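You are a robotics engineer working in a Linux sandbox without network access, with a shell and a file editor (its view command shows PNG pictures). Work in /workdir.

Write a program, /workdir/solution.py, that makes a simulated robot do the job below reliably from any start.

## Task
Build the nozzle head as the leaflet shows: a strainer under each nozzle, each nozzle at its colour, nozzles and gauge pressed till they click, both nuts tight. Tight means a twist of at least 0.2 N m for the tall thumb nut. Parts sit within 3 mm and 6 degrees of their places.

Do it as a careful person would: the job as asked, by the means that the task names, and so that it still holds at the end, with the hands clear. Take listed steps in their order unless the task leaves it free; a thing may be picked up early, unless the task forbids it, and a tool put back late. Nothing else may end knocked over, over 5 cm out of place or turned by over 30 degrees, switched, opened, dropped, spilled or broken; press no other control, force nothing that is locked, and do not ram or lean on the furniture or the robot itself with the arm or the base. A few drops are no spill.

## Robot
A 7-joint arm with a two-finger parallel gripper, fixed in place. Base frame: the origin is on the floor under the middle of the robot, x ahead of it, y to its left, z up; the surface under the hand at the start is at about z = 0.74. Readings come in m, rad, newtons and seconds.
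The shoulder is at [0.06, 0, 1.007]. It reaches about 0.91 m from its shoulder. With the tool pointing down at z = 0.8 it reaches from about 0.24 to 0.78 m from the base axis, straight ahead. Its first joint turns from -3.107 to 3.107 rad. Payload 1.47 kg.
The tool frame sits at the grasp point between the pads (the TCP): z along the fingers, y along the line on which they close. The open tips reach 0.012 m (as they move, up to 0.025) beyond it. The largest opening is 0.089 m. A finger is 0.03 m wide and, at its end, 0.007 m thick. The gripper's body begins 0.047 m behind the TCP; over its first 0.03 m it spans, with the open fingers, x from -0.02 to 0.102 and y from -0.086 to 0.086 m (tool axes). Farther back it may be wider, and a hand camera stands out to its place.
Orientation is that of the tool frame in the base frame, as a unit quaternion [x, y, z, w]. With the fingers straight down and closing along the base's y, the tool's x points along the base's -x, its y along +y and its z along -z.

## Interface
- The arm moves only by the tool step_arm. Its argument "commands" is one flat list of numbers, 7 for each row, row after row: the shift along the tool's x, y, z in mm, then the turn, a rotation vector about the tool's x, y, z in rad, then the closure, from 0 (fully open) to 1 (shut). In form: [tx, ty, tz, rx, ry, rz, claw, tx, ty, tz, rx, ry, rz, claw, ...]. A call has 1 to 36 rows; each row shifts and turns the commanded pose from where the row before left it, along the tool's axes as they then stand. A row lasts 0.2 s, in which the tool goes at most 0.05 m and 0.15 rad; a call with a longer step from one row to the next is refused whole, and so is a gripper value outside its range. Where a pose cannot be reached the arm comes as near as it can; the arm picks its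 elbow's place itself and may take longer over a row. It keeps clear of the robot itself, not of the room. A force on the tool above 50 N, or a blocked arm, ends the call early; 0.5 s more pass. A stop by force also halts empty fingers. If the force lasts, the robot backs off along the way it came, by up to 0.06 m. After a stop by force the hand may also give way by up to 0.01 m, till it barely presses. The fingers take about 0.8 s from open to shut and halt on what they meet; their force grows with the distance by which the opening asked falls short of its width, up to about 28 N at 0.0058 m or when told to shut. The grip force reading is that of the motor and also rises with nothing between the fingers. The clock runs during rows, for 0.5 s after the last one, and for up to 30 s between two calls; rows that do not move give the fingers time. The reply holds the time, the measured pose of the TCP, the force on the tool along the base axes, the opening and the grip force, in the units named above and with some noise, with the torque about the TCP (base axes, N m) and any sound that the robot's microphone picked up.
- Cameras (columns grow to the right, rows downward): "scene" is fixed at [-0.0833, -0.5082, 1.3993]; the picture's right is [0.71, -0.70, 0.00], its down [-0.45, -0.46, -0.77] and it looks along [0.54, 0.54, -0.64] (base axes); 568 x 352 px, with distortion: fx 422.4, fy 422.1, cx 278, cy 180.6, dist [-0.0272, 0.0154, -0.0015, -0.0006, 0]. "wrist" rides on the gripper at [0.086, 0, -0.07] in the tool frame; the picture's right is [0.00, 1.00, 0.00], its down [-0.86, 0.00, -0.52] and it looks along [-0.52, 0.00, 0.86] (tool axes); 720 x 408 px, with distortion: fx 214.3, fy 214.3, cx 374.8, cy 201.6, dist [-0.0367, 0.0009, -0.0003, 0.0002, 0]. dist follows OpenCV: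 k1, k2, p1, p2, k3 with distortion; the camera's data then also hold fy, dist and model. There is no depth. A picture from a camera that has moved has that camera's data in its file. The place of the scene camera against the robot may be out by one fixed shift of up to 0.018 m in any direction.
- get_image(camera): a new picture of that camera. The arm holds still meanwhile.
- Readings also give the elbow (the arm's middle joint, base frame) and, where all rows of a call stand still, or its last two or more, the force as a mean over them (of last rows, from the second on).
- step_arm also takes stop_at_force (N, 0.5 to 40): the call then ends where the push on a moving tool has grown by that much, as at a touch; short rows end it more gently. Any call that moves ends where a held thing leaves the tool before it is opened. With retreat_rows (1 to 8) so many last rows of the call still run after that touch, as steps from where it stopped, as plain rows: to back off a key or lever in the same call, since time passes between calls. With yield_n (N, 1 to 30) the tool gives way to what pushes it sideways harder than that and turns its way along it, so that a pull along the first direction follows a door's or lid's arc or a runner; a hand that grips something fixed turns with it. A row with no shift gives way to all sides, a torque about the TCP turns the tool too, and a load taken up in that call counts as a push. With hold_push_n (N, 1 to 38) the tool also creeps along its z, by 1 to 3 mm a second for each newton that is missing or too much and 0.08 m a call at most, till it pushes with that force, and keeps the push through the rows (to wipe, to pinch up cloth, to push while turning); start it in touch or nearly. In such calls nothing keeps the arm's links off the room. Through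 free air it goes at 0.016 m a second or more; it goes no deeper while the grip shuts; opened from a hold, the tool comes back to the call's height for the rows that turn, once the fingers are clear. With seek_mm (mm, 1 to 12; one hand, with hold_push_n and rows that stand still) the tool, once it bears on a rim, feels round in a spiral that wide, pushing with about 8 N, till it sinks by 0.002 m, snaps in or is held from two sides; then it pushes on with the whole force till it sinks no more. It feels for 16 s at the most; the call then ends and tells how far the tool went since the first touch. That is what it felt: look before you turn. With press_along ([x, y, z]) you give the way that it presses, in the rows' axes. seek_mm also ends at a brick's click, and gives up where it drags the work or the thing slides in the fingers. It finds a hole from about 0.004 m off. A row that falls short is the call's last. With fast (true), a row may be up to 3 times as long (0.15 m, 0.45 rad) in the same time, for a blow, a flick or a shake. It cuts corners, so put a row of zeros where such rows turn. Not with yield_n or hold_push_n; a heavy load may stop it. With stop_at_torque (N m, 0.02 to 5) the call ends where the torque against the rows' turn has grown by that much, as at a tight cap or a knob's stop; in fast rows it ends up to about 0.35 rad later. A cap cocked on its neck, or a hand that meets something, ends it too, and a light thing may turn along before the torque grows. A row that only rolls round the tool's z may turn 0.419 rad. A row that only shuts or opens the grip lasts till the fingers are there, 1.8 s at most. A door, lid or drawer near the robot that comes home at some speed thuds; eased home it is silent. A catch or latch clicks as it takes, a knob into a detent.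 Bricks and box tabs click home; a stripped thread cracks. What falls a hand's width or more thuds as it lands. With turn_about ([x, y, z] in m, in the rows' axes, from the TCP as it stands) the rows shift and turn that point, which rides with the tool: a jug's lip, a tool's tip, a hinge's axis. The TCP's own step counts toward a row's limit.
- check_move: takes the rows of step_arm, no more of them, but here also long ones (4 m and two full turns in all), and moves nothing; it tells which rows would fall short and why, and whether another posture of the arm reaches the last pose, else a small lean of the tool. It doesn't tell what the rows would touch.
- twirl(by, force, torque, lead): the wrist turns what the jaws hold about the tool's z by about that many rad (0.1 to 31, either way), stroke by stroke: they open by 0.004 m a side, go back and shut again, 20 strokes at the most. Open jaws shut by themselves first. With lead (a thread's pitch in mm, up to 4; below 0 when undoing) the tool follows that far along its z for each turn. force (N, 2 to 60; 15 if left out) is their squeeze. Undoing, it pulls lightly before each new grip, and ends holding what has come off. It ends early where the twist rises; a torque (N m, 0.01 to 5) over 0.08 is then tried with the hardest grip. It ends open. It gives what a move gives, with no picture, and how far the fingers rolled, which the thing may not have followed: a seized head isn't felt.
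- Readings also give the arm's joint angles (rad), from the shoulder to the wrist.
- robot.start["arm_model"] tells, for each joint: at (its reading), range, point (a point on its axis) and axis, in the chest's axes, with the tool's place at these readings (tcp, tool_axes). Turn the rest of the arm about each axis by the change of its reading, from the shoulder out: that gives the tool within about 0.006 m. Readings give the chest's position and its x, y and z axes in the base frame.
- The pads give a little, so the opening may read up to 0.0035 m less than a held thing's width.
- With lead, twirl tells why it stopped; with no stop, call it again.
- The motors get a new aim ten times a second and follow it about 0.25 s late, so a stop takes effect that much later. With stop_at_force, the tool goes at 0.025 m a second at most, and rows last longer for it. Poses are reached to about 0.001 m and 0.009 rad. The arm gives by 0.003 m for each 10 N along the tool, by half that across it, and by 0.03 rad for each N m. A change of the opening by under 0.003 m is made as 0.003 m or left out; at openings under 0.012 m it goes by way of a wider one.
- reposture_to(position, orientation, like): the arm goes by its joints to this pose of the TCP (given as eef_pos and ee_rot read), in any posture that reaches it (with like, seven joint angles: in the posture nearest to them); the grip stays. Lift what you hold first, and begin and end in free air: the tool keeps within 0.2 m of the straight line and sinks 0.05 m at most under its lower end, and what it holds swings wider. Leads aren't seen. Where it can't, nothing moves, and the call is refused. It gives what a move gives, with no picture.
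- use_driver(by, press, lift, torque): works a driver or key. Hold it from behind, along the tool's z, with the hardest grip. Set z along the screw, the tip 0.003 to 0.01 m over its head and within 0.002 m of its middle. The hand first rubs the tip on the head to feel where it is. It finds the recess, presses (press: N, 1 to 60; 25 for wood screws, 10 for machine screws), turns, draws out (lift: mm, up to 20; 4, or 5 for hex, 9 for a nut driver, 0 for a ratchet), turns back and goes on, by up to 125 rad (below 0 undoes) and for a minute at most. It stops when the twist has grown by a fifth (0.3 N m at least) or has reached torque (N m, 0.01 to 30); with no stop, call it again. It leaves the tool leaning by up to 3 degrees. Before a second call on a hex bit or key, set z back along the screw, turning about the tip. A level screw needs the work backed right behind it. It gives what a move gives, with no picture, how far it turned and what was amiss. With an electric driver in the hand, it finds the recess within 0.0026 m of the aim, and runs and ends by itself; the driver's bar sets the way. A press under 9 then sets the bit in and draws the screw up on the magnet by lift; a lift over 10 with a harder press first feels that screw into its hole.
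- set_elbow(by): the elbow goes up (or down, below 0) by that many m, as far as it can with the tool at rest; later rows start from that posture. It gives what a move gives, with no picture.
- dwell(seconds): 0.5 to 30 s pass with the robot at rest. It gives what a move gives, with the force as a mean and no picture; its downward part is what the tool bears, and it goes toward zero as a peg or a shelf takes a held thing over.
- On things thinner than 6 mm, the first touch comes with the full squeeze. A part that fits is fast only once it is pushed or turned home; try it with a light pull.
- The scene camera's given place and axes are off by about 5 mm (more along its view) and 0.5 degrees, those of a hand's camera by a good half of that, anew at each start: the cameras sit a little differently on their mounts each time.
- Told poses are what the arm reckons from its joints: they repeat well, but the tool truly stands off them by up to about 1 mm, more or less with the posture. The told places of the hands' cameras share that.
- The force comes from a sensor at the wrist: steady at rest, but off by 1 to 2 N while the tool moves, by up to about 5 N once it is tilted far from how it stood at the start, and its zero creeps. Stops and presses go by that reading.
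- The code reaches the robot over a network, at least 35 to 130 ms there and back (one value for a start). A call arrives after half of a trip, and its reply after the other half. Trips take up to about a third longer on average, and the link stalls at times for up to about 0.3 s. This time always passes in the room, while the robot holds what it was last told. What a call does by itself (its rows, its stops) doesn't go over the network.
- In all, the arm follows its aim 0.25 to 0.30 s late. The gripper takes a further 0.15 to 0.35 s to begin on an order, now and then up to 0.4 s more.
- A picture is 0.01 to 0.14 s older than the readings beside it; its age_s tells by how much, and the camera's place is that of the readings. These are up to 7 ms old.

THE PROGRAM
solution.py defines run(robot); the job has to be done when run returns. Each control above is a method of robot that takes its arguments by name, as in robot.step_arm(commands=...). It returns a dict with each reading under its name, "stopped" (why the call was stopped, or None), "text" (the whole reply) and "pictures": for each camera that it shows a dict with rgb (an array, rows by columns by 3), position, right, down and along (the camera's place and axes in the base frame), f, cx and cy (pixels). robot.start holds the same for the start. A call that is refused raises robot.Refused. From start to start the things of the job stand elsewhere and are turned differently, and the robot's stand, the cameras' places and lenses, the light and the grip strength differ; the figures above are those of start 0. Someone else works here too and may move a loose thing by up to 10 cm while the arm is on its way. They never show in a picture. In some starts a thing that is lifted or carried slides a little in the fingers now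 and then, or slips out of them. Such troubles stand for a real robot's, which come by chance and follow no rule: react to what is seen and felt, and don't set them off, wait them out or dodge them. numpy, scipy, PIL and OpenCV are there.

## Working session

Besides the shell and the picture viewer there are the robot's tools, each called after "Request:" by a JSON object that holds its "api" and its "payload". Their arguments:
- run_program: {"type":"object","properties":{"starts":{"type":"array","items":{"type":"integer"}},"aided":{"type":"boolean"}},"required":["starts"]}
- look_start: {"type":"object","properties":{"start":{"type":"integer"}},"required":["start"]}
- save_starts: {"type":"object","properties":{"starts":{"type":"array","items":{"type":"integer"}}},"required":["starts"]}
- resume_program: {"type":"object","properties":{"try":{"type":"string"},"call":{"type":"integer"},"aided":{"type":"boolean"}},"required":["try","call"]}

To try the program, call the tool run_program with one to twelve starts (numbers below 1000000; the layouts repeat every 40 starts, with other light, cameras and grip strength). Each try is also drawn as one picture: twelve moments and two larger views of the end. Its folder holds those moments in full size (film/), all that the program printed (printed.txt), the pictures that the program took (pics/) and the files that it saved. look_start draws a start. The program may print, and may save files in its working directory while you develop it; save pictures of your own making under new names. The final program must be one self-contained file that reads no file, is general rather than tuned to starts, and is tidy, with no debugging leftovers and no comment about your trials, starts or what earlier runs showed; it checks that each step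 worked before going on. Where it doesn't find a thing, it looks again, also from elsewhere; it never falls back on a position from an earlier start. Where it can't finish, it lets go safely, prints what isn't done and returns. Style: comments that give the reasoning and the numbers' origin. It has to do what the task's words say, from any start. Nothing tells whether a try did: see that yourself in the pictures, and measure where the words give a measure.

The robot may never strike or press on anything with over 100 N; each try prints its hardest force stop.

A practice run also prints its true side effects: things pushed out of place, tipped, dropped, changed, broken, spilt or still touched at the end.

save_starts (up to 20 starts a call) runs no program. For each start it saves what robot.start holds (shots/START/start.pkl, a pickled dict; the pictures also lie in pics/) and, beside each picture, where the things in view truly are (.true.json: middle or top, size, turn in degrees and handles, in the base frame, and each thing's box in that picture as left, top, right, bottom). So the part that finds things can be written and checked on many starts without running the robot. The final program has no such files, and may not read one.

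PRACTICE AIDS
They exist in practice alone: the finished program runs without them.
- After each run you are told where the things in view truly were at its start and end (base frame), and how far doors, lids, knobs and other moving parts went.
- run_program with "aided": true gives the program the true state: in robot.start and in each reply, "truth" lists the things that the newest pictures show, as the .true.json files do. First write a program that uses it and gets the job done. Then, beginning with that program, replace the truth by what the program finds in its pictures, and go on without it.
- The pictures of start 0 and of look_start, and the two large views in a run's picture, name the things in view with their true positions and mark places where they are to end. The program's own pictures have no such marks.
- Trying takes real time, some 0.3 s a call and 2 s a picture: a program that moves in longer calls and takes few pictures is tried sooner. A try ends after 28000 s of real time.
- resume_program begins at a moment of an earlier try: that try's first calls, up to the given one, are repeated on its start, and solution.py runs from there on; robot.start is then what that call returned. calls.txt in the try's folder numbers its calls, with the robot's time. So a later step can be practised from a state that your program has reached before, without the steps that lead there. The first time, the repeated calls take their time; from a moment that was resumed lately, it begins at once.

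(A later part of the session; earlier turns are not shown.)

Request:
{"api": "run_program", "payload": {"starts": [172,173,174,175,176,177,178,179,180,181,182,183], "aided": false}}

```text
start 172: the program ran to its end; ended at 1297 s after 580 calls; force stops 0; side effects: none; picture: runs/033_start172/film.png
truly, at the start (base frame, m): manifold bar middle [0.348, 0.505, 0.776], turned -41.0 degrees; thimble strainer middle [0.182, 0.596, 0.753], turned 27.0 degrees; thimble strainer middle [0.207, 0.766, 0.753], turned 88.0 degrees; thimble strainer middle [0.142, 0.697, 0.761], turned -37.0 degrees; thimble strainer middle [0.192, 0.55, 0.753], turned 38.0 degrees; keeper plate middle [0.56, 0.22, 0.756], turned -54.0 degrees; green nozzle middle [0.117, 0.394, 0.751], turned -96.0 degrees; red nozzle middle [-0.095, 0.637, 0.751], turned -36.0 degrees; blue nozzle middle [0.155, 0.467, 0.751], turned -17.0 degrees; yellow nozzle middle [0.011, 0.518, 0.751], turned 155.0 degrees; tall thumb nut middle [0.352, 0.318, 0.753], turned 141.0 degrees; tall thumb nut middle [0.387, 0.282, 0.753], turned -46.0 degrees; test gauge middle [0.384, 0.119, 0.76], turned 78.0 degrees; strainer block middle [0.125, 0.709, 0.748], turned -37.0 degrees
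truly, at the end (base frame, m): manifold bar middle [0.347, 0.504, 0.776], turned -43.0 degrees; keeper plate middle [0.335, 0.515, 0.792], turned -43.0 degrees; green nozzle middle [0.295, 0.552, 0.803], turned 116.0 degrees; red nozzle middle [0.322, 0.528, 0.803], turned 110.0 degrees; blue nozzle middle [0.348, 0.503, 0.803], turned 100.0 degrees; yellow nozzle middle [0.374, 0.479, 0.803], turned 93.0 degrees; tall thumb nut middle [0.266, 0.579, 0.809], turned 122.0 degrees; tall thumb nut middle [0.404, 0.452, 0.809], turned -122.0 degrees; test gauge middle [0.442, 0.416, 0.806], turned 120.0 degrees; gauge block middle [0.513, 0.145, 0.751], turned -45.0 degrees; keeper plate rest middle [0.56, 0.22, 0.746], turned -54.0 degrees; leaflet middle [0.488, 0.628, 0.873], turned -41.0 degrees
The nozzle head is built.

start 173: the program ran to its end; ended at 1210 s after 562 calls; force stops 0; side effects: none; picture: runs/033_start173/film.png
truly, at the start (base frame, m): manifold bar middle [0.553, 0.134, 0.776], turned -99.0 degrees; thimble strainer middle [0.626, 0.422, 0.753], turned -76.0 degrees; thimble strainer middle [0.579, 0.458, 0.753], turned 46.0 degrees; thimble strainer middle [0.611, 0.355, 0.753], turned 109.0 degrees; thimble strainer middle [0.418, 0.294, 0.753], turned 108.0 degrees; keeper plate middle [0.507, -0.199, 0.756], turned -99.0 degrees; green nozzle middle [0.334, 0.292, 0.751], turned 102.0 degrees; red nozzle middle [0.416, 0.482, 0.751], turned 99.0 degrees; blue nozzle middle [0.292, 0.122, 0.751], turned 137.0 degrees; yellow nozzle middle [0.391, 0.396, 0.751], turned 64.0 degrees; tall thumb nut middle [0.379, 0.123, 0.753], turned -151.0 degrees; tall thumb nut middle [0.321, -0.012, 0.753], turned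 -109.0 degrees; test gauge middle [0.419, -0.089, 0.76], turned 128.0 degrees; strainer block middle [0.535, 0.42, 0.748], turned -90.0 degrees
truly, at the end (base frame, m): manifold bar middle [0.553, 0.133, 0.776], turned -100.0 degrees; keeper plate middle [0.556, 0.15, 0.792], turned -100.0 degrees; green nozzle middle [0.565, 0.203, 0.803], turned -38.0 degrees; red nozzle middle [0.559, 0.168, 0.803], turned 71.0 degrees; blue nozzle middle [0.553, 0.132, 0.803], turned -173.0 degrees; yellow nozzle middle [0.547, 0.097, 0.803], turned 66.0 degrees; tall thumb nut middle [0.54, 0.057, 0.809], turned 170.0 degrees; tall thumb nut middle [0.572, 0.243, 0.809], turned -61.0 degrees; test gauge middle [0.531, 0.006, 0.806], turned 132.0 degrees; gauge block middle [0.415, -0.21, 0.751], turned -90.0 degrees; keeper plate rest middle [0.507, -0.199, 0.746], turned -99.0 degrees; leaflet middle [0.763, 0.141, 0.873], turned -81.0 degrees
The nozzle head is built.

start 174: the program ran to its end; ended at 1174 s after 542 calls; force stops 0; side effects: none; picture: runs/033_start174/film.png
truly, at the start (base frame, m): manifold bar middle [0.427, 0.403, 0.776], turned -44.0 degrees; thimble strainer middle [0.146, 0.73, 0.753], turned -117.0 degrees; thimble strainer middle [0.332, 0.678, 0.753], turned 158.0 degrees; thimble strainer middle [0.23, 0.512, 0.753], turned 39.0 degrees; thimble strainer middle [0.304, 0.599, 0.753], turned 108.0 degrees; keeper plate middle [0.663, 0.2, 0.756], turned -43.0 degrees; green nozzle middle [0.14, 0.356, 0.751], turned -146.0 degrees; red nozzle middle [-0.001, 0.566, 0.751], turned 114.0 degrees; blue nozzle middle [0.247, 0.378, 0.751], turned -101.0 degrees; yellow nozzle middle [0.184, 0.536, 0.751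], turned 139.0 degrees; tall thumb nut middle [0.288, 0.192, 0.753], turned -110.0 degrees; tall thumb nut middle [0.548, 0.215, 0.753], turned -135.0 degrees; test gauge middle [0.437, 0.139, 0.76], turned 24.0 degrees
truly, at the end (base frame, m): manifold bar middle [0.427, 0.403, 0.776], turned -44.0 degrees; keeper plate middle [0.416, 0.415, 0.792], turned -44.0 degrees; green nozzle middle [0.377, 0.452, 0.803], turned -2.0 degrees; red nozzle middle [0.402, 0.427, 0.803], turned 73.0 degrees; blue nozzle middle [0.428, 0.402, 0.803], turned 45.0 degrees; yellow nozzle middle [0.454, 0.377, 0.803], turned 41.0 degrees; tall thumb nut middle [0.348, 0.48, 0.809], turned -38.0 degrees; tall thumb nut middle [0.483, 0.349, 0.809], turned -123.0 degrees; test gauge middle [0.52, 0.313, 0.806], turned 39.0 degrees; gauge block middle [0.583, 0.074, 0.751], turned -45.0 degrees; keeper plate rest middle [0.663, 0.2, 0.746], turned -43.0 degrees
The nozzle head is built.

start 175: the program ran to its end; ended at 1289 s after 582 calls; force stops 0; side effects: none; picture: runs/033_start175/film.png
truly, at the start (base frame, m): manifold bar middle [0.317, 0.397, 0.776], turned -112.0 degrees; thimble strainer middle [0.087, 0.78, 0.753], turned 36.0 degrees; thimble strainer middle [0.107, 0.446, 0.753], turned 87.0 degrees; thimble strainer middle [0.148, 0.627, 0.753], turned -62.0 degrees; thimble strainer middle [0.243, 0.65, 0.761], turned -38.0 degrees; keeper plate middle [0.539, 0.311, 0.756], turned -39.0 degrees; green nozzle middle [0.03, 0.496, 0.751], turned -178.0 degrees; red nozzle middle [-0.039, 0.652, 0.751], turned 97.0 degrees; blue nozzle middle [0.248, 0.554, 0.751], turned -123.0 degrees; yellow nozzle middle [0.018, 0.582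, 0.751], turned -175.0 degrees; tall thumb nut middle [0.373, 0.26, 0.753], turned -165.0 degrees; tall thumb nut middle [0.366, 0.131, 0.753], turned -172.0 degrees; test gauge middle [0.566, 0.082, 0.76], turned 103.0 degrees; strainer block middle [0.194, 0.689, 0.748], turned -38.0 degrees
truly, at the end (base frame, m): manifold bar middle [0.308, 0.391, 0.776], turned -110.0 degrees; keeper plate middle [0.314, 0.407, 0.792], turned 70.0 degrees; green nozzle middle [0.333, 0.457, 0.803], turned 174.0 degrees; red nozzle middle [0.321, 0.424, 0.803], turned 130.0 degrees; blue nozzle middle [0.308, 0.39, 0.803], turned -64.0 degrees; yellow nozzle middle [0.295, 0.356, 0.803], turned -33.0 degrees; tall thumb nut middle [0.347, 0.495, 0.809], turned -142.0 degrees; tall thumb nut middle [0.282, 0.319, 0.809], turned 179.0 degrees; test gauge middle [0.264, 0.27, 0.806], turned 141.0 degrees; keeper plate rest middle [0.539, 0.311, 0.746], turned -39.0 degrees; gauge block middle [0.513, 0.145, 0.751], turned -45.0 degrees; leaflet middle [0.467, 0.632, 0.873], turned -46.0 degrees
Trying again: the blue nozzle has slipped.
The nozzle head is built.

start 176: the program ran to its end; ended at 1265 s after 544 calls; force stops 0; side effects: none; picture: runs/033_start176/film.png
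truly, at the start (base frame, m): manifold bar middle [0.418, -0.012, 0.776], turned -142.0 degrees; thimble strainer middle [0.6, 0.414, 0.753], turned -97.0 degrees; thimble strainer middle [0.445, 0.25, 0.753], turned 131.0 degrees; thimble strainer middle [0.535, 0.249, 0.761], turned -90.0 degrees; thimble strainer middle [0.595, 0.264, 0.753], turned 23.0 degrees; keeper plate middle [0.544, -0.257, 0.756], turned -90.0 degrees; green nozzle middle [0.466, 0.147, 0.751], turned 146.0 degrees; red nozzle middle [0.363, 0.383, 0.751], turned 157.0 degrees; blue nozzle middle [0.305, 0.209, 0.751], turned 104.0 degrees; yellow nozzle middle [0.299, 0.321, 0.751], turned -154.0 degrees; tall thumb nut middle [0.356, -0.186, 0.753], turned -166.0 degrees; tall thumb nut middle [0.446, -0.27, 0.753], turned -18.0 degrees; test gauge middle [0.473, -0.347, 0.76], turned -39.0 degrees; strainer block middle [0.535, 0.27, 0.748], turned -90.0 degrees
truly, at the end (base frame, m): manifold bar middle [0.418, -0.012, 0.776], turned -142.0 degrees; keeper plate middle [0.431, -0.001, 0.792], turned -142.0 degrees; green nozzle middle [0.474, 0.032, 0.803], turned -67.0 degrees; red nozzle middle [0.445, 0.01, 0.803], turned 147.0 degrees; blue nozzle middle [0.417, -0.012, 0.803], turned 144.0 degrees; yellow nozzle middle [0.389, -0.034, 0.803], turned -150.0 degrees; tall thumb nut middle [0.505, 0.056, 0.809], turned -84.0 degrees; tall thumb nut middle [0.357, -0.059, 0.809], turned 24.0 degrees; test gauge middle [0.316, -0.091, 0.806], turned -17.0 degrees; keeper plate rest middle [0.544, -0.257, 0.746], turned -90.0 degrees; gauge block middle [0.415, -0.36, 0.751], turned -90.0 degrees; leaflet middle [0.697, -0.016, 0.873], turned -92.0 degrees
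Trying again: the thumb nut has slipped.
The nozzle head is built.

start 177: the program ran to its end; ended at 1145 s after 524 calls; force stops 0; side effects: none; picture: runs/033_start177/film.png
truly, at the start (base frame, m): manifold bar middle [0.363, 0.458, 0.776], turned -169.0 degrees; thimble strainer middle [0.118, 0.785, 0.753], turned -11.0 degrees; thimble strainer middle [0.18, 0.649, 0.761], turned -40.0 degrees; thimble strainer middle [0.306, 0.792, 0.753], turned -157.0 degrees; thimble strainer middle [0.311, 0.632, 0.753], turned 162.0 degrees; keeper plate middle [0.612, 0.362, 0.756], turned -61.0 degrees; green nozzle middle [0.122, 0.589, 0.761], turned -48.0 degrees; red nozzle middle [0.091, 0.557, 0.751], turned 143.0 degrees; blue nozzle middle [0.155, 0.411, 0.761], turned -14.0 degrees; yellow nozzle middle [0.002, 0.561, 0.751], turned 55.0 degrees; tall thumb nut middle [0.399, 0.285, 0.753], turned 61.0 degrees; tall thumb nut middle [0.543, 0.263, 0.753], turned -173.0 degrees; test gauge middle [0.43, 0.228, 0.76], turned -37.0 degrees; strainer block middle [0.196, 0.636, 0.748], turned -40.0 degrees
truly, at the end (base frame, m): manifold bar middle [0.364, 0.456, 0.776], turned -168.0 degrees; keeper plate middle [0.381, 0.46, 0.792], turned 11.0 degrees; green nozzle middle [0.433, 0.47, 0.803], turned -51.0 degrees; red nozzle middle [0.398, 0.463, 0.803], turned -75.0 degrees; blue nozzle middle [0.363, 0.456, 0.803], turned 101.0 degrees; yellow nozzle middle [0.327, 0.448, 0.803], turned -95.0 degrees; tall thumb nut middle [0.472, 0.478, 0.809], turned 57.0 degrees; tall thumb nut middle [0.288, 0.44, 0.809], turned -103.0 degrees; test gauge middle [0.237, 0.43, 0.806], turned 35.0 degrees; strainer block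 middle [0.196, 0.635, 0.748], turned -40.0 degrees
Trying again: the fingers missed the blue nozzle.
The nozzle head is built.

start 178: the program ran to its end; ended at 1247 s after 550 calls; force stops 0; side effects: none; picture: runs/033_start178/film.png
truly, at the start (base frame, m): manifold bar middle [0.441, 0.424, 0.776], turned -74.0 degrees; thimble strainer middle [0.131, 0.768, 0.753], turned -60.0 degrees; thimble strainer middle [0.142, 0.684, 0.753], turned 74.0 degrees; thimble strainer middle [0.218, 0.509, 0.753], turned 40.0 degrees; thimble strainer middle [0.315, 0.64, 0.753], turned 15.0 degrees; keeper plate middle [0.678, 0.25, 0.756], turned -24.0 degrees; green nozzle middle [0.243, 0.551, 0.751], turned 66.0 degrees; red nozzle middle [0.16, 0.522, 0.751], turned 64.0 degrees; blue nozzle middle [0.205, 0.454, 0.751], turned -84.0 degrees; yellow nozzle middle [0.144, 0.587, 0.751], turned 21.0 degrees; tall thumb nut middle [0.34, 0.229, 0.753], turned 173.0 degrees; tall thumb nut middle [0.367, 0.281, 0.753], turned -134.0 degrees; test gauge middle [0.559, 0.23, 0.76], turned 134.0 degrees; strainer block middle [0.258, 0.64, 0.748], turned -45.0 degrees
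truly, at the end (base frame, m): manifold bar middle [0.441, 0.423, 0.776], turned -74.0 degrees; keeper plate middle [0.436, 0.44, 0.792], turned -74.0 degrees; green nozzle middle [0.422, 0.492, 0.803], turned 124.0 degrees; red nozzle middle [0.432, 0.457, 0.803], turned -163.0 degrees; blue nozzle middle [0.441, 0.422, 0.803], turned -139.0 degrees; yellow nozzle middle [0.451, 0.388, 0.803], turned 164.0 degrees; tall thumb nut middle [0.462, 0.349, 0.809], turned 124.0 degrees; tall thumb nut middle [0.411, 0.53, 0.809], turned -150.0 degrees; test gauge middle [0.476, 0.299, 0.806], turned 104.0 degrees; gauge block middle [0.619, 0.109, 0.751], turned -45.0 degrees; keeper plate rest middle [0.679, 0.25, 0.746], turned -24.0 degrees
The nozzle head is built.

start 179: the program ran to its end; ended at 1226 s after 565 calls; force stops 0; side effects: none; picture: runs/033_start179/film.png
truly, at the start (base frame, m): manifold bar middle [0.414, 0.11, 0.776], turned 18.0 degrees; thimble strainer middle [0.594, 0.471, 0.753], turned -158.0 degrees; thimble strainer middle [0.468, 0.412, 0.753], turned -55.0 degrees; thimble strainer middle [0.476, 0.445, 0.753], turned 25.0 degrees; thimble strainer middle [0.575, 0.26, 0.753], turned -3.0 degrees; keeper plate middle [0.564, -0.131, 0.756], turned -106.0 degrees; green nozzle middle [0.351, 0.251, 0.751], turned -123.0 degrees; red nozzle middle [0.595, 0.567, 0.751], turned -165.0 degrees; blue nozzle middle [0.369, 0.325, 0.751], turned 52.0 degrees; yellow nozzle middle [0.355, 0.489, 0.751], turned 142.0 degrees; tall thumb nut middle [0.411, -0.053, 0.753], turned -82.0 degrees; tall thumb nut middle [0.423, -0.104, 0.753], turned -136.0 degrees; test gauge middle [0.342, -0.205, 0.76],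 turned -118.0 degrees; strainer block middle [0.535, 0.42, 0.748], turned -90.0 degrees
truly, at the end (base frame, m): manifold bar middle [0.407, 0.104, 0.776], turned 13.0 degrees; keeper plate middle [0.389, 0.099, 0.792], turned -167.0 degrees; green nozzle middle [0.337, 0.088, 0.803], turned 161.0 degrees; red nozzle middle [0.372, 0.096, 0.803], turned -106.0 degrees; blue nozzle middle [0.407, 0.104, 0.803], turned 141.0 degrees; yellow nozzle middle [0.442, 0.112, 0.803], turned -57.0 degrees; tall thumb nut middle [0.482, 0.121, 0.809], turned -12.0 degrees; tall thumb nut middle [0.298, 0.079, 0.809], turned -95.0 degrees; test gauge middle [0.532, 0.133, 0.806], turned -105.0 degrees; leaflet middle [0.736, 0.125, 0.873], turned -92.0 degrees; keeper plate rest middle [0.564, -0.131, 0.746], turned -106.0 degrees; gauge block middle [0.415, -0.21, 0.751], turned -90.0 degrees; strainer block middle [0.535, 0.42, 0.748], turned -90.0 degrees
The nozzle head is built.

start 180: the program ran to its end; ended at 1265 s after 587 calls; force stops 0; side effects: none; picture: runs/033_start180/film.png
truly, at the start (base frame, m): manifold bar middle [0.387, 0.422, 0.776], turned -56.0 degrees; thimble strainer middle [0.15, 0.763, 0.753], turned -87.0 degrees; thimble strainer middle [0.391, 0.67, 0.753], turned -155.0 degrees; thimble strainer middle [0.339, 0.643, 0.753], turned 17.0 degrees; thimble strainer middle [0.232, 0.595, 0.761], turned -45.0 degrees; keeper plate middle [0.591, 0.226, 0.756], turned -46.0 degrees; green nozzle middle [0.118, 0.425, 0.751], turned 171.0 degrees; red nozzle middle [0.11, 0.617, 0.751], turned -12.0 degrees; blue nozzle middle [0.22, 0.389, 0.751], turned -150.0 degrees; yellow nozzle middle [0.009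, 0.488, 0.751], turned 63.0 degrees; tall thumb nut middle [0.321, 0.195, 0.753], turned 99.0 degrees; tall thumb nut middle [0.408, 0.104, 0.753], turned 148.0 degrees; test gauge middle [0.513, -0.019, 0.76], turned 10.0 degrees; leaflet middle [0.576, 0.499, 0.873], turned -46.0 degrees
truly, at the end (base frame, m): manifold bar middle [0.387, 0.422, 0.776], turned -56.0 degrees; keeper plate middle [0.378, 0.435, 0.792], turned -56.0 degrees; green nozzle middle [0.348, 0.481, 0.803], turned 65.0 degrees; red nozzle middle [0.368, 0.451, 0.803], turned 0.0 degrees; blue nozzle middle [0.388, 0.421, 0.803], turned 79.0 degrees; yellow nozzle middle [0.408, 0.391, 0.803], turned 19.0 degrees; tall thumb nut middle [0.325, 0.514, 0.809], turned 161.0 degrees; tall thumb nut middle [0.43, 0.358, 0.809], turned 135.0 degrees; test gauge middle [0.459, 0.315, 0.806], turned -157.0 degrees; keeper plate rest middle [0.591, 0.226, 0.746], turned -46.0 degrees; gauge block middle [0.513, 0.047, 0.751], turned -56.0 degrees; leaflet middle [0.576, 0.499, 0.873], turned -46.0 degrees
The nozzle head is built.

start 181: the program ran to its end; ended at 1235 s after 537 calls; force stops 0; side effects: none; picture: runs/033_start181/film.png
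truly, at the start (base frame, m): manifold bar middle [0.377, 0.343, 0.776], turned -161.0 degrees; thimble strainer middle [0.123, 0.674, 0.753], turned 156.0 degrees; thimble strainer middle [0.207, 0.716, 0.761], turned -63.0 degrees; thimble strainer middle [0.111, 0.533, 0.753], turned 39.0 degrees; thimble strainer middle [0.301, 0.601, 0.753], turned 36.0 degrees; keeper plate middle [0.586, 0.23, 0.756], turned -55.0 degrees; green nozzle middle [0.134, 0.367, 0.751], turned -158.0 degrees; red nozzle middle [0.045, 0.636, 0.751], turned -8.0 degrees; blue nozzle middle [0.179, 0.566, 0.751], turned -108.0 degrees; yellow nozzle middle [0.06, 0.442, 0.751], turned -144.0 degrees; tall thumb nut middle [0.41, 0.187, 0.753], turned -18.0 degrees; tall thumb nut middle [0.485, 0.126, 0.753], turned -29.0 degrees; test gauge middle [0.65, 0.057, 0.76], turned 5.0 degrees; strainer block middle [0.216, 0.697, 0.748], turned -63.0 degrees
truly, at the end (base frame, m): manifold bar middle [0.376, 0.342, 0.776], turned -161.0 degrees; keeper plate middle [0.392, 0.349, 0.792], turned 19.0 degrees; green nozzle middle [0.443, 0.366, 0.803], turned -26.0 degrees; red nozzle middle [0.409, 0.354, 0.803], turned 140.0 degrees; blue nozzle middle [0.375, 0.342, 0.803], turned 133.0 degrees; yellow nozzle middle [0.341, 0.33, 0.803], turned -75.0 degrees; tall thumb nut middle [0.481, 0.379, 0.809], turned -19.0 degrees; tall thumb nut middle [0.303, 0.317, 0.809], turned 16.0 degrees; test gauge middle [0.254, 0.301, 0.806], turned 69.0 degrees; keeper plate rest middle [0.586, 0.23, 0.746], turned -55.0 degrees; gauge block middle [0.548, 0.109, 0.751], turned -45.0 degrees; leaflet middle [0.538, 0.623, 0.873], turned -43.0 degrees
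The nozzle head is built.

start 182: the program ran to its end; ended at 1210 s after 544 calls; force stops 0; side effects: none; picture: runs/033_start182/film.png
truly, at the start (base frame, m): manifold bar middle [0.461, 0.2, 0.776], turned -9.0 degrees; thimble strainer middle [0.605, 0.553, 0.753], turned -44.0 degrees; thimble strainer middle [0.718, 0.43, 0.753], turned 149.0 degrees; thimble strainer middle [0.651, 0.389, 0.753], turned 152.0 degrees; thimble strainer middle [0.577, 0.29, 0.753], turned 111.0 degrees; keeper plate middle [0.554, -0.061, 0.756], turned -53.0 degrees; green nozzle middle [0.527, 0.299, 0.751], turned -37.0 degrees; red nozzle middle [0.367, 0.454, 0.751], turned -54.0 degrees; blue nozzle middle [0.463, 0.315, 0.751], turned -20.0 degrees; yellow nozzle middle [0.445, 0.447, 0.751], turned 143.0 degrees; tall thumb nut middle [0.344, -0.024, 0.753], turned -121.0 degrees; tall thumb nut middle [0.448, 0.057, 0.753], turned 90.0 degrees; test gauge middle [0.576, -0.23, 0.76], turned -134.0 degrees; keeper plate rest middle [0.554, -0.061, 0.746], turned -53.0 degrees; gauge block middle [0.415, -0.21, 0.751], turned -90.0 degrees; leaflet middle [0.775, 0.135, 0.873], turned -84.0 degrees
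truly, at the end (base frame, m): manifold bar middle [0.433, 0.26, 0.776], turned -27.0 degrees; keeper plate middle [0.417, 0.268, 0.792], turned -28.0 degrees; green nozzle middle [0.37, 0.293, 0.803], turned 43.0 degrees; red nozzle middle [0.402, 0.277, 0.803], turned 94.0 degrees; blue nozzle middle [0.434, 0.26, 0.803], turned -138.0 degrees; yellow nozzle middle [0.466, 0.243, 0.803], turned 21.0 degrees; tall thumb nut middle [0.501, 0.225, 0.809], turned -122.0 degrees; tall thumb nut middle [0.334, 0.312, 0.809], turned 179.0 degrees; test gauge middle [0.547, 0.201, 0.806], turned -57.0 degrees; keeper plate rest middle [0.554, -0.061, 0.746], turned -53.0 degrees; strainer block middle [0.535, 0.42, 0.748], turned -90.0 degrees; leaflet middle [0.775, 0.135, 0.873], turned -84.0 degrees; gauge block middle [0.415, -0.21, 0.751], turned -90.0 degrees
The nozzle head is built.

start 183: the program ran to its end; ended at 1306 s after 604 calls; force stops 0; side effects: none; picture: runs/033_start183/film.png
truly, at the start (base frame, m): manifold bar middle [0.465, 0.094, 0.776], turned -3.0 degrees; thimble strainer middle [0.366, 0.435, 0.753], turned 158.0 degrees; thimble strainer middle [0.488, 0.303, 0.753], turned 51.0 degrees; thimble strainer middle [0.443, 0.178, 0.753], turned -177.0 degrees; thimble strainer middle [0.473, 0.174, 0.753], turned -37.0 degrees; keeper plate middle [0.535, -0.188, 0.756], turned -100.0 degrees; green nozzle middle [0.397, 0.275, 0.751], turned -156.0 degrees; red nozzle middle [0.401, 0.362, 0.751], turned -67.0 degrees; blue nozzle middle [0.377, 0.211, 0.751], turned -32.0 degrees; yellow nozzle middle [0.343, 0.344, 0.751], turned -65.0 degrees; tall thumb nut middle [0.338, -0.002, 0.753], turned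 -133.0 degrees; tall thumb nut middle [0.322, -0.191, 0.753], turned 136.0 degrees; test gauge middle [0.318, -0.281, 0.76], turned -68.0 degrees; keeper plate rest middle [0.535, -0.188, 0.746], turned -100.0 degrees; leaflet middle [0.763, 0.038, 0.873], turned -97.0 degrees; gauge block middle [0.415, -0.31, 0.751], turned -90.0 degrees
truly, at the end (base frame, m): manifold bar middle [0.465, 0.092, 0.776], turned -2.0 degrees; keeper plate middle [0.449, 0.093, 0.792], turned -3.0 degrees; green nozzle middle [0.394, 0.095, 0.803], turned -142.0 degrees; red nozzle middle [0.43, 0.094, 0.803], turned 117.0 degrees; blue nozzle middle [0.466, 0.092, 0.803], turned -74.0 degrees; yellow nozzle middle [0.502, 0.091, 0.803], turned 74.0 degrees; tall thumb nut middle [0.354, 0.097, 0.809], turned -125.0 degrees; tall thumb nut middle [0.542, 0.089, 0.809], turned 85.0 degrees; test gauge middle [0.594, 0.087, 0.806], turned 67.0 degrees; leaflet middle [0.763, 0.038, 0.873], turned -97.0 degrees; keeper plate rest middle [0.535, -0.188, 0.746], turned -100.0 degrees; strainer block middle [0.535, 0.32, 0.748], turned -90.0 degrees; gauge block middle [0.415, -0.31, 0.751], turned -90.0 degrees
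Trying again: the blue nozzle has slipped.
Trying again: the yellow nozzle has slipped.
The nozzle head is built.
```

View /workdir/runs/033_start182/film.png

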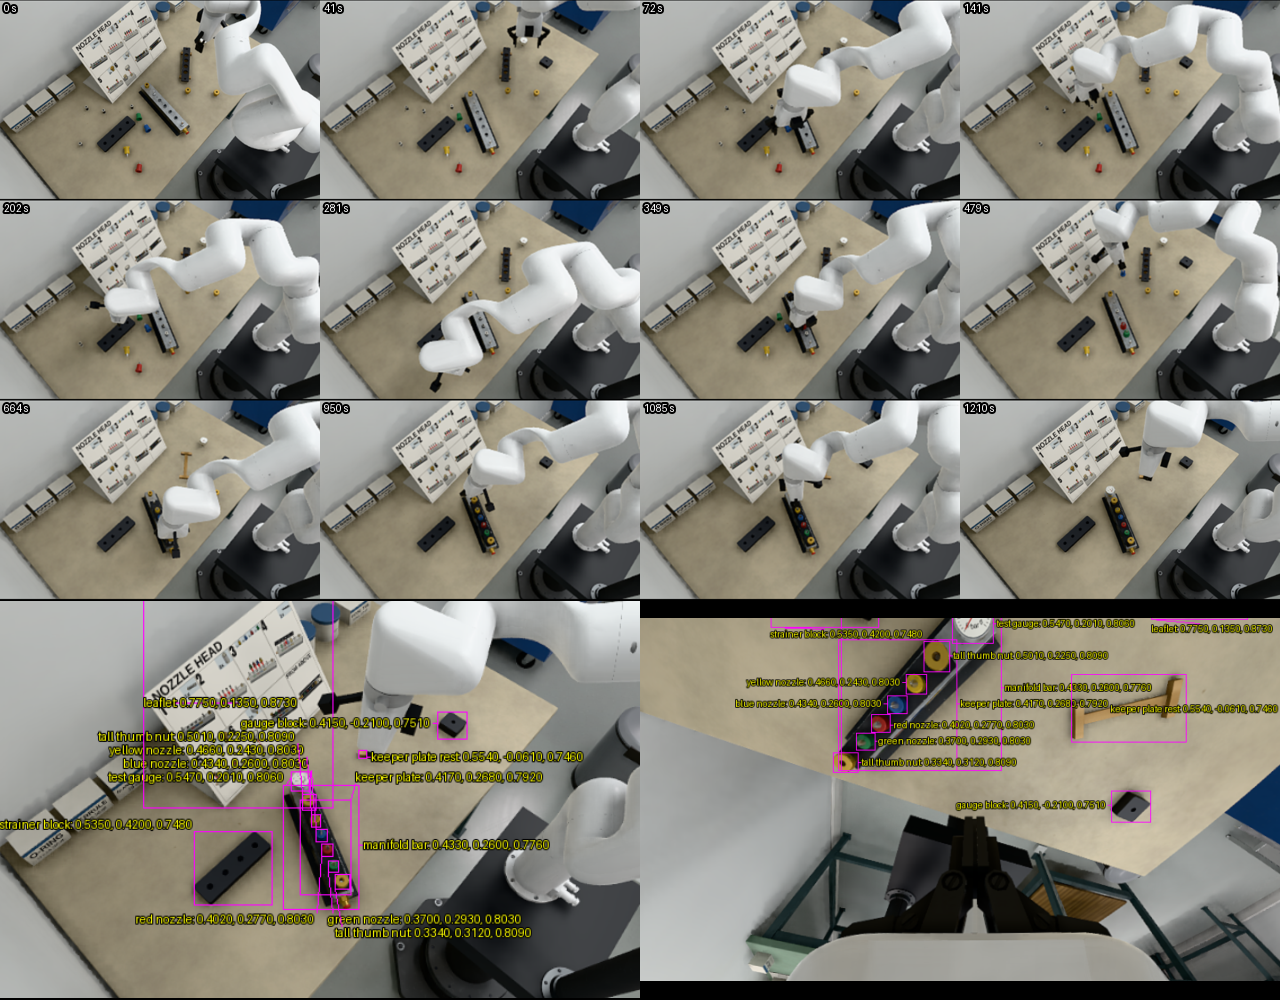

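```bash
cd /workdir; ls runs/033_start182 runs/033_start182/film; ls runs/033_start182/pics | head -8; ls runs/033_start182/pics | wc -l; head -70 runs/033_start182/calls.txt | cut -c1-150; cat t96.py
```

```text
runs/033_start182:
calls.txt
film
film.png
pics
printed.txt
solution.py

runs/033_start182/film:
00_0s.png
01_41s.png
02_72s.png
03_141s.png
04_202s.png
05_281s.png
06_349s.png
07_479s.png
08_664s.png
09_950s.png
10_1085s.png
11_1210s.png
000_scene.json
000_scene.png
000_wrist.json
000_wrist.png
006_wrist.json
006_wrist.png
009_wrist.json
009_wrist.png
204
1 1.6 s reposture_to
2 4.0 s reposture_to
3 5.6 s reposture_to
4 6.7 s dwell
5 6.8 s get_image
6 7.8 s reposture_to
7 8.9 s dwell
8 9.0 s get_image
9 11.0 s reposture_to
10 12.1 s dwell
11 12.2 s get_image
12 13.3 s reposture_to
13 14.4 s dwell
14 14.5 s get_image
15 15.6 s reposture_to
16 16.7 s dwell
17 16.8 s get_image
18 18.7 s reposture_to
19 19.8 s dwell
20 19.9 s get_image
21 21.1 s reposture_to
22 22.1 s dwell
23 22.2 s get_image
24 23.4 s reposture_to
25 24.5 s dwell
26 24.6 s get_image
27 25.8 s reposture_to
28 26.8 s dwell
29 26.9 s get_image
30 28.9 s reposture_to
31 30.0 s dwell
32 30.1 s get_image
33 41.1 s reposture_to
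34 43.6 s reposture_to
35 44.6 s dwell
36 44.7 s get_image
37 47.9 s reposture_to
38 49.0 s dwell
39 49.1 s get_image
40 51.6 s reposture_to
41 53.9 s reposture_to
42 55.0 s dwell
43 55.1 s get_image
44 57.5 s reposture_to
45 59.7 s reposture_to
46 62.0 s reposture_to
47 63.1 s dwell
48 63.2 s get_image
49 72.1 s reposture_to
50 74.4 s reposture_to
51 76.7 s reposture_to
52 77.8 s dwell
53 77.9 s get_image
54 79.1 s reposture_to
55 80.2 s dwell
56 80.3 s get_image
57 82.3 s reposture_to
58 83.4 s dwell
59 83.5 s get_image
60 85.4 s reposture_to
61 86.5 s dwell
62 86.5 s get_image
63 87.7 s reposture_to
64 88.8 s dwell
65 88.9 s get_image
66 90.2 s reposture_to
67 91.3 s dwell
68 91.4 s get_image
69 92.5 s reposture_to
70 93.6 s dwell
import sys,glob,json,cv2,numpy as np,re
run=sys.argv[1]
ims=[]
for d in sorted(glob.glob(f'runs/{run}_start*')):
    f=cv2.imread(d+'/film.png')
    im=cv2.resize(f[618:980,640:1280],None,fx=.66,fy=.66,interpolation=cv2.INTER_AREA)
    p=sorted(glob.glob(d+'/pics/*wrist.png'))[-1]
    im=cv2.resize(cv2.imread(p)[:300,120:600],(420,262),interpolation=cv2.INTER_AREA)
    cv2.putText(im,d[-3:],(4,18),0,.7,(0,0,255),2); ims.append(im)
while len(ims)%3: ims.append(np.zeros_like(ims[0]))
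cv2.imwrite('o.png',np.vstack([np.hstack(ims[i:i+3]) for i in range(0,len(ims),3)]))
```

```bash
cd /workdir; python t96.py 033; for d in runs/033_start*; do echo $d $(cat $d/printed.txt | tr '\n' '|'); done
```

```text
runs/033_start172 The nozzle head is built.|
runs/033_start173 The nozzle head is built.|
runs/033_start174 The nozzle head is built.|
runs/033_start175 Trying again: the blue nozzle has slipped.|The nozzle head is built.|
runs/033_start176 Trying again: the thumb nut has slipped.|The nozzle head is built.|
runs/033_start177 Trying again: the fingers missed the blue nozzle.|The nozzle head is built.|
runs/033_start178 The nozzle head is built.|
runs/033_start179 The nozzle head is built.|
runs/033_start180 The nozzle head is built.|
runs/033_start181 The nozzle head is built.|
runs/033_start182 The nozzle head is built.|
runs/033_start183 Trying again: the blue nozzle has slipped.|Trying again: the yellow nozzle has slipped.|The nozzle head is built.|
```

View /workdir/o.png

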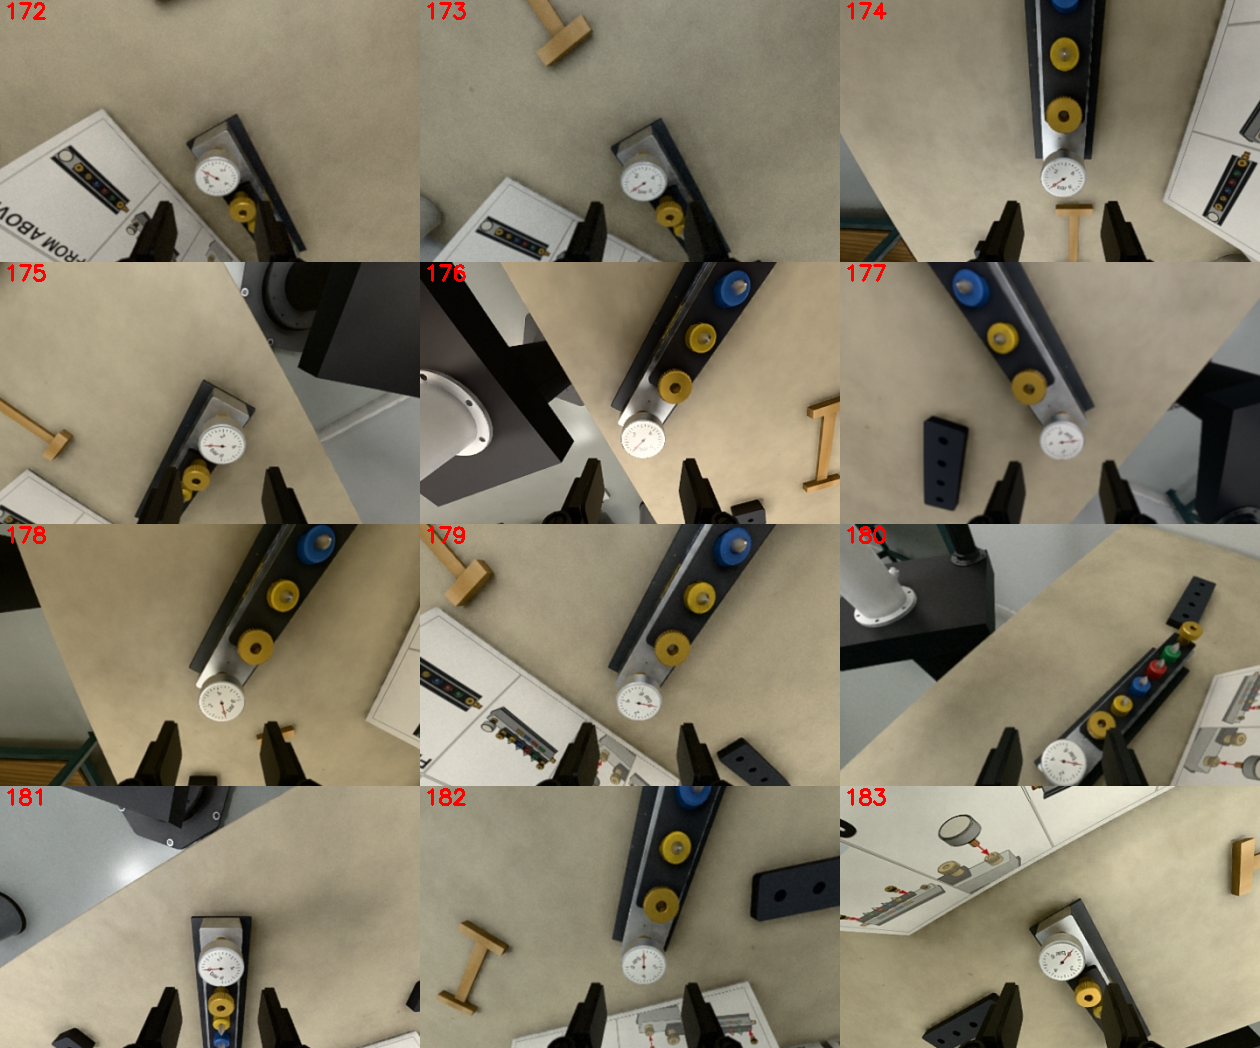

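```bash
cd /workdir; cmp solution.py solution_v8.py && echo same
```

```text
same
```

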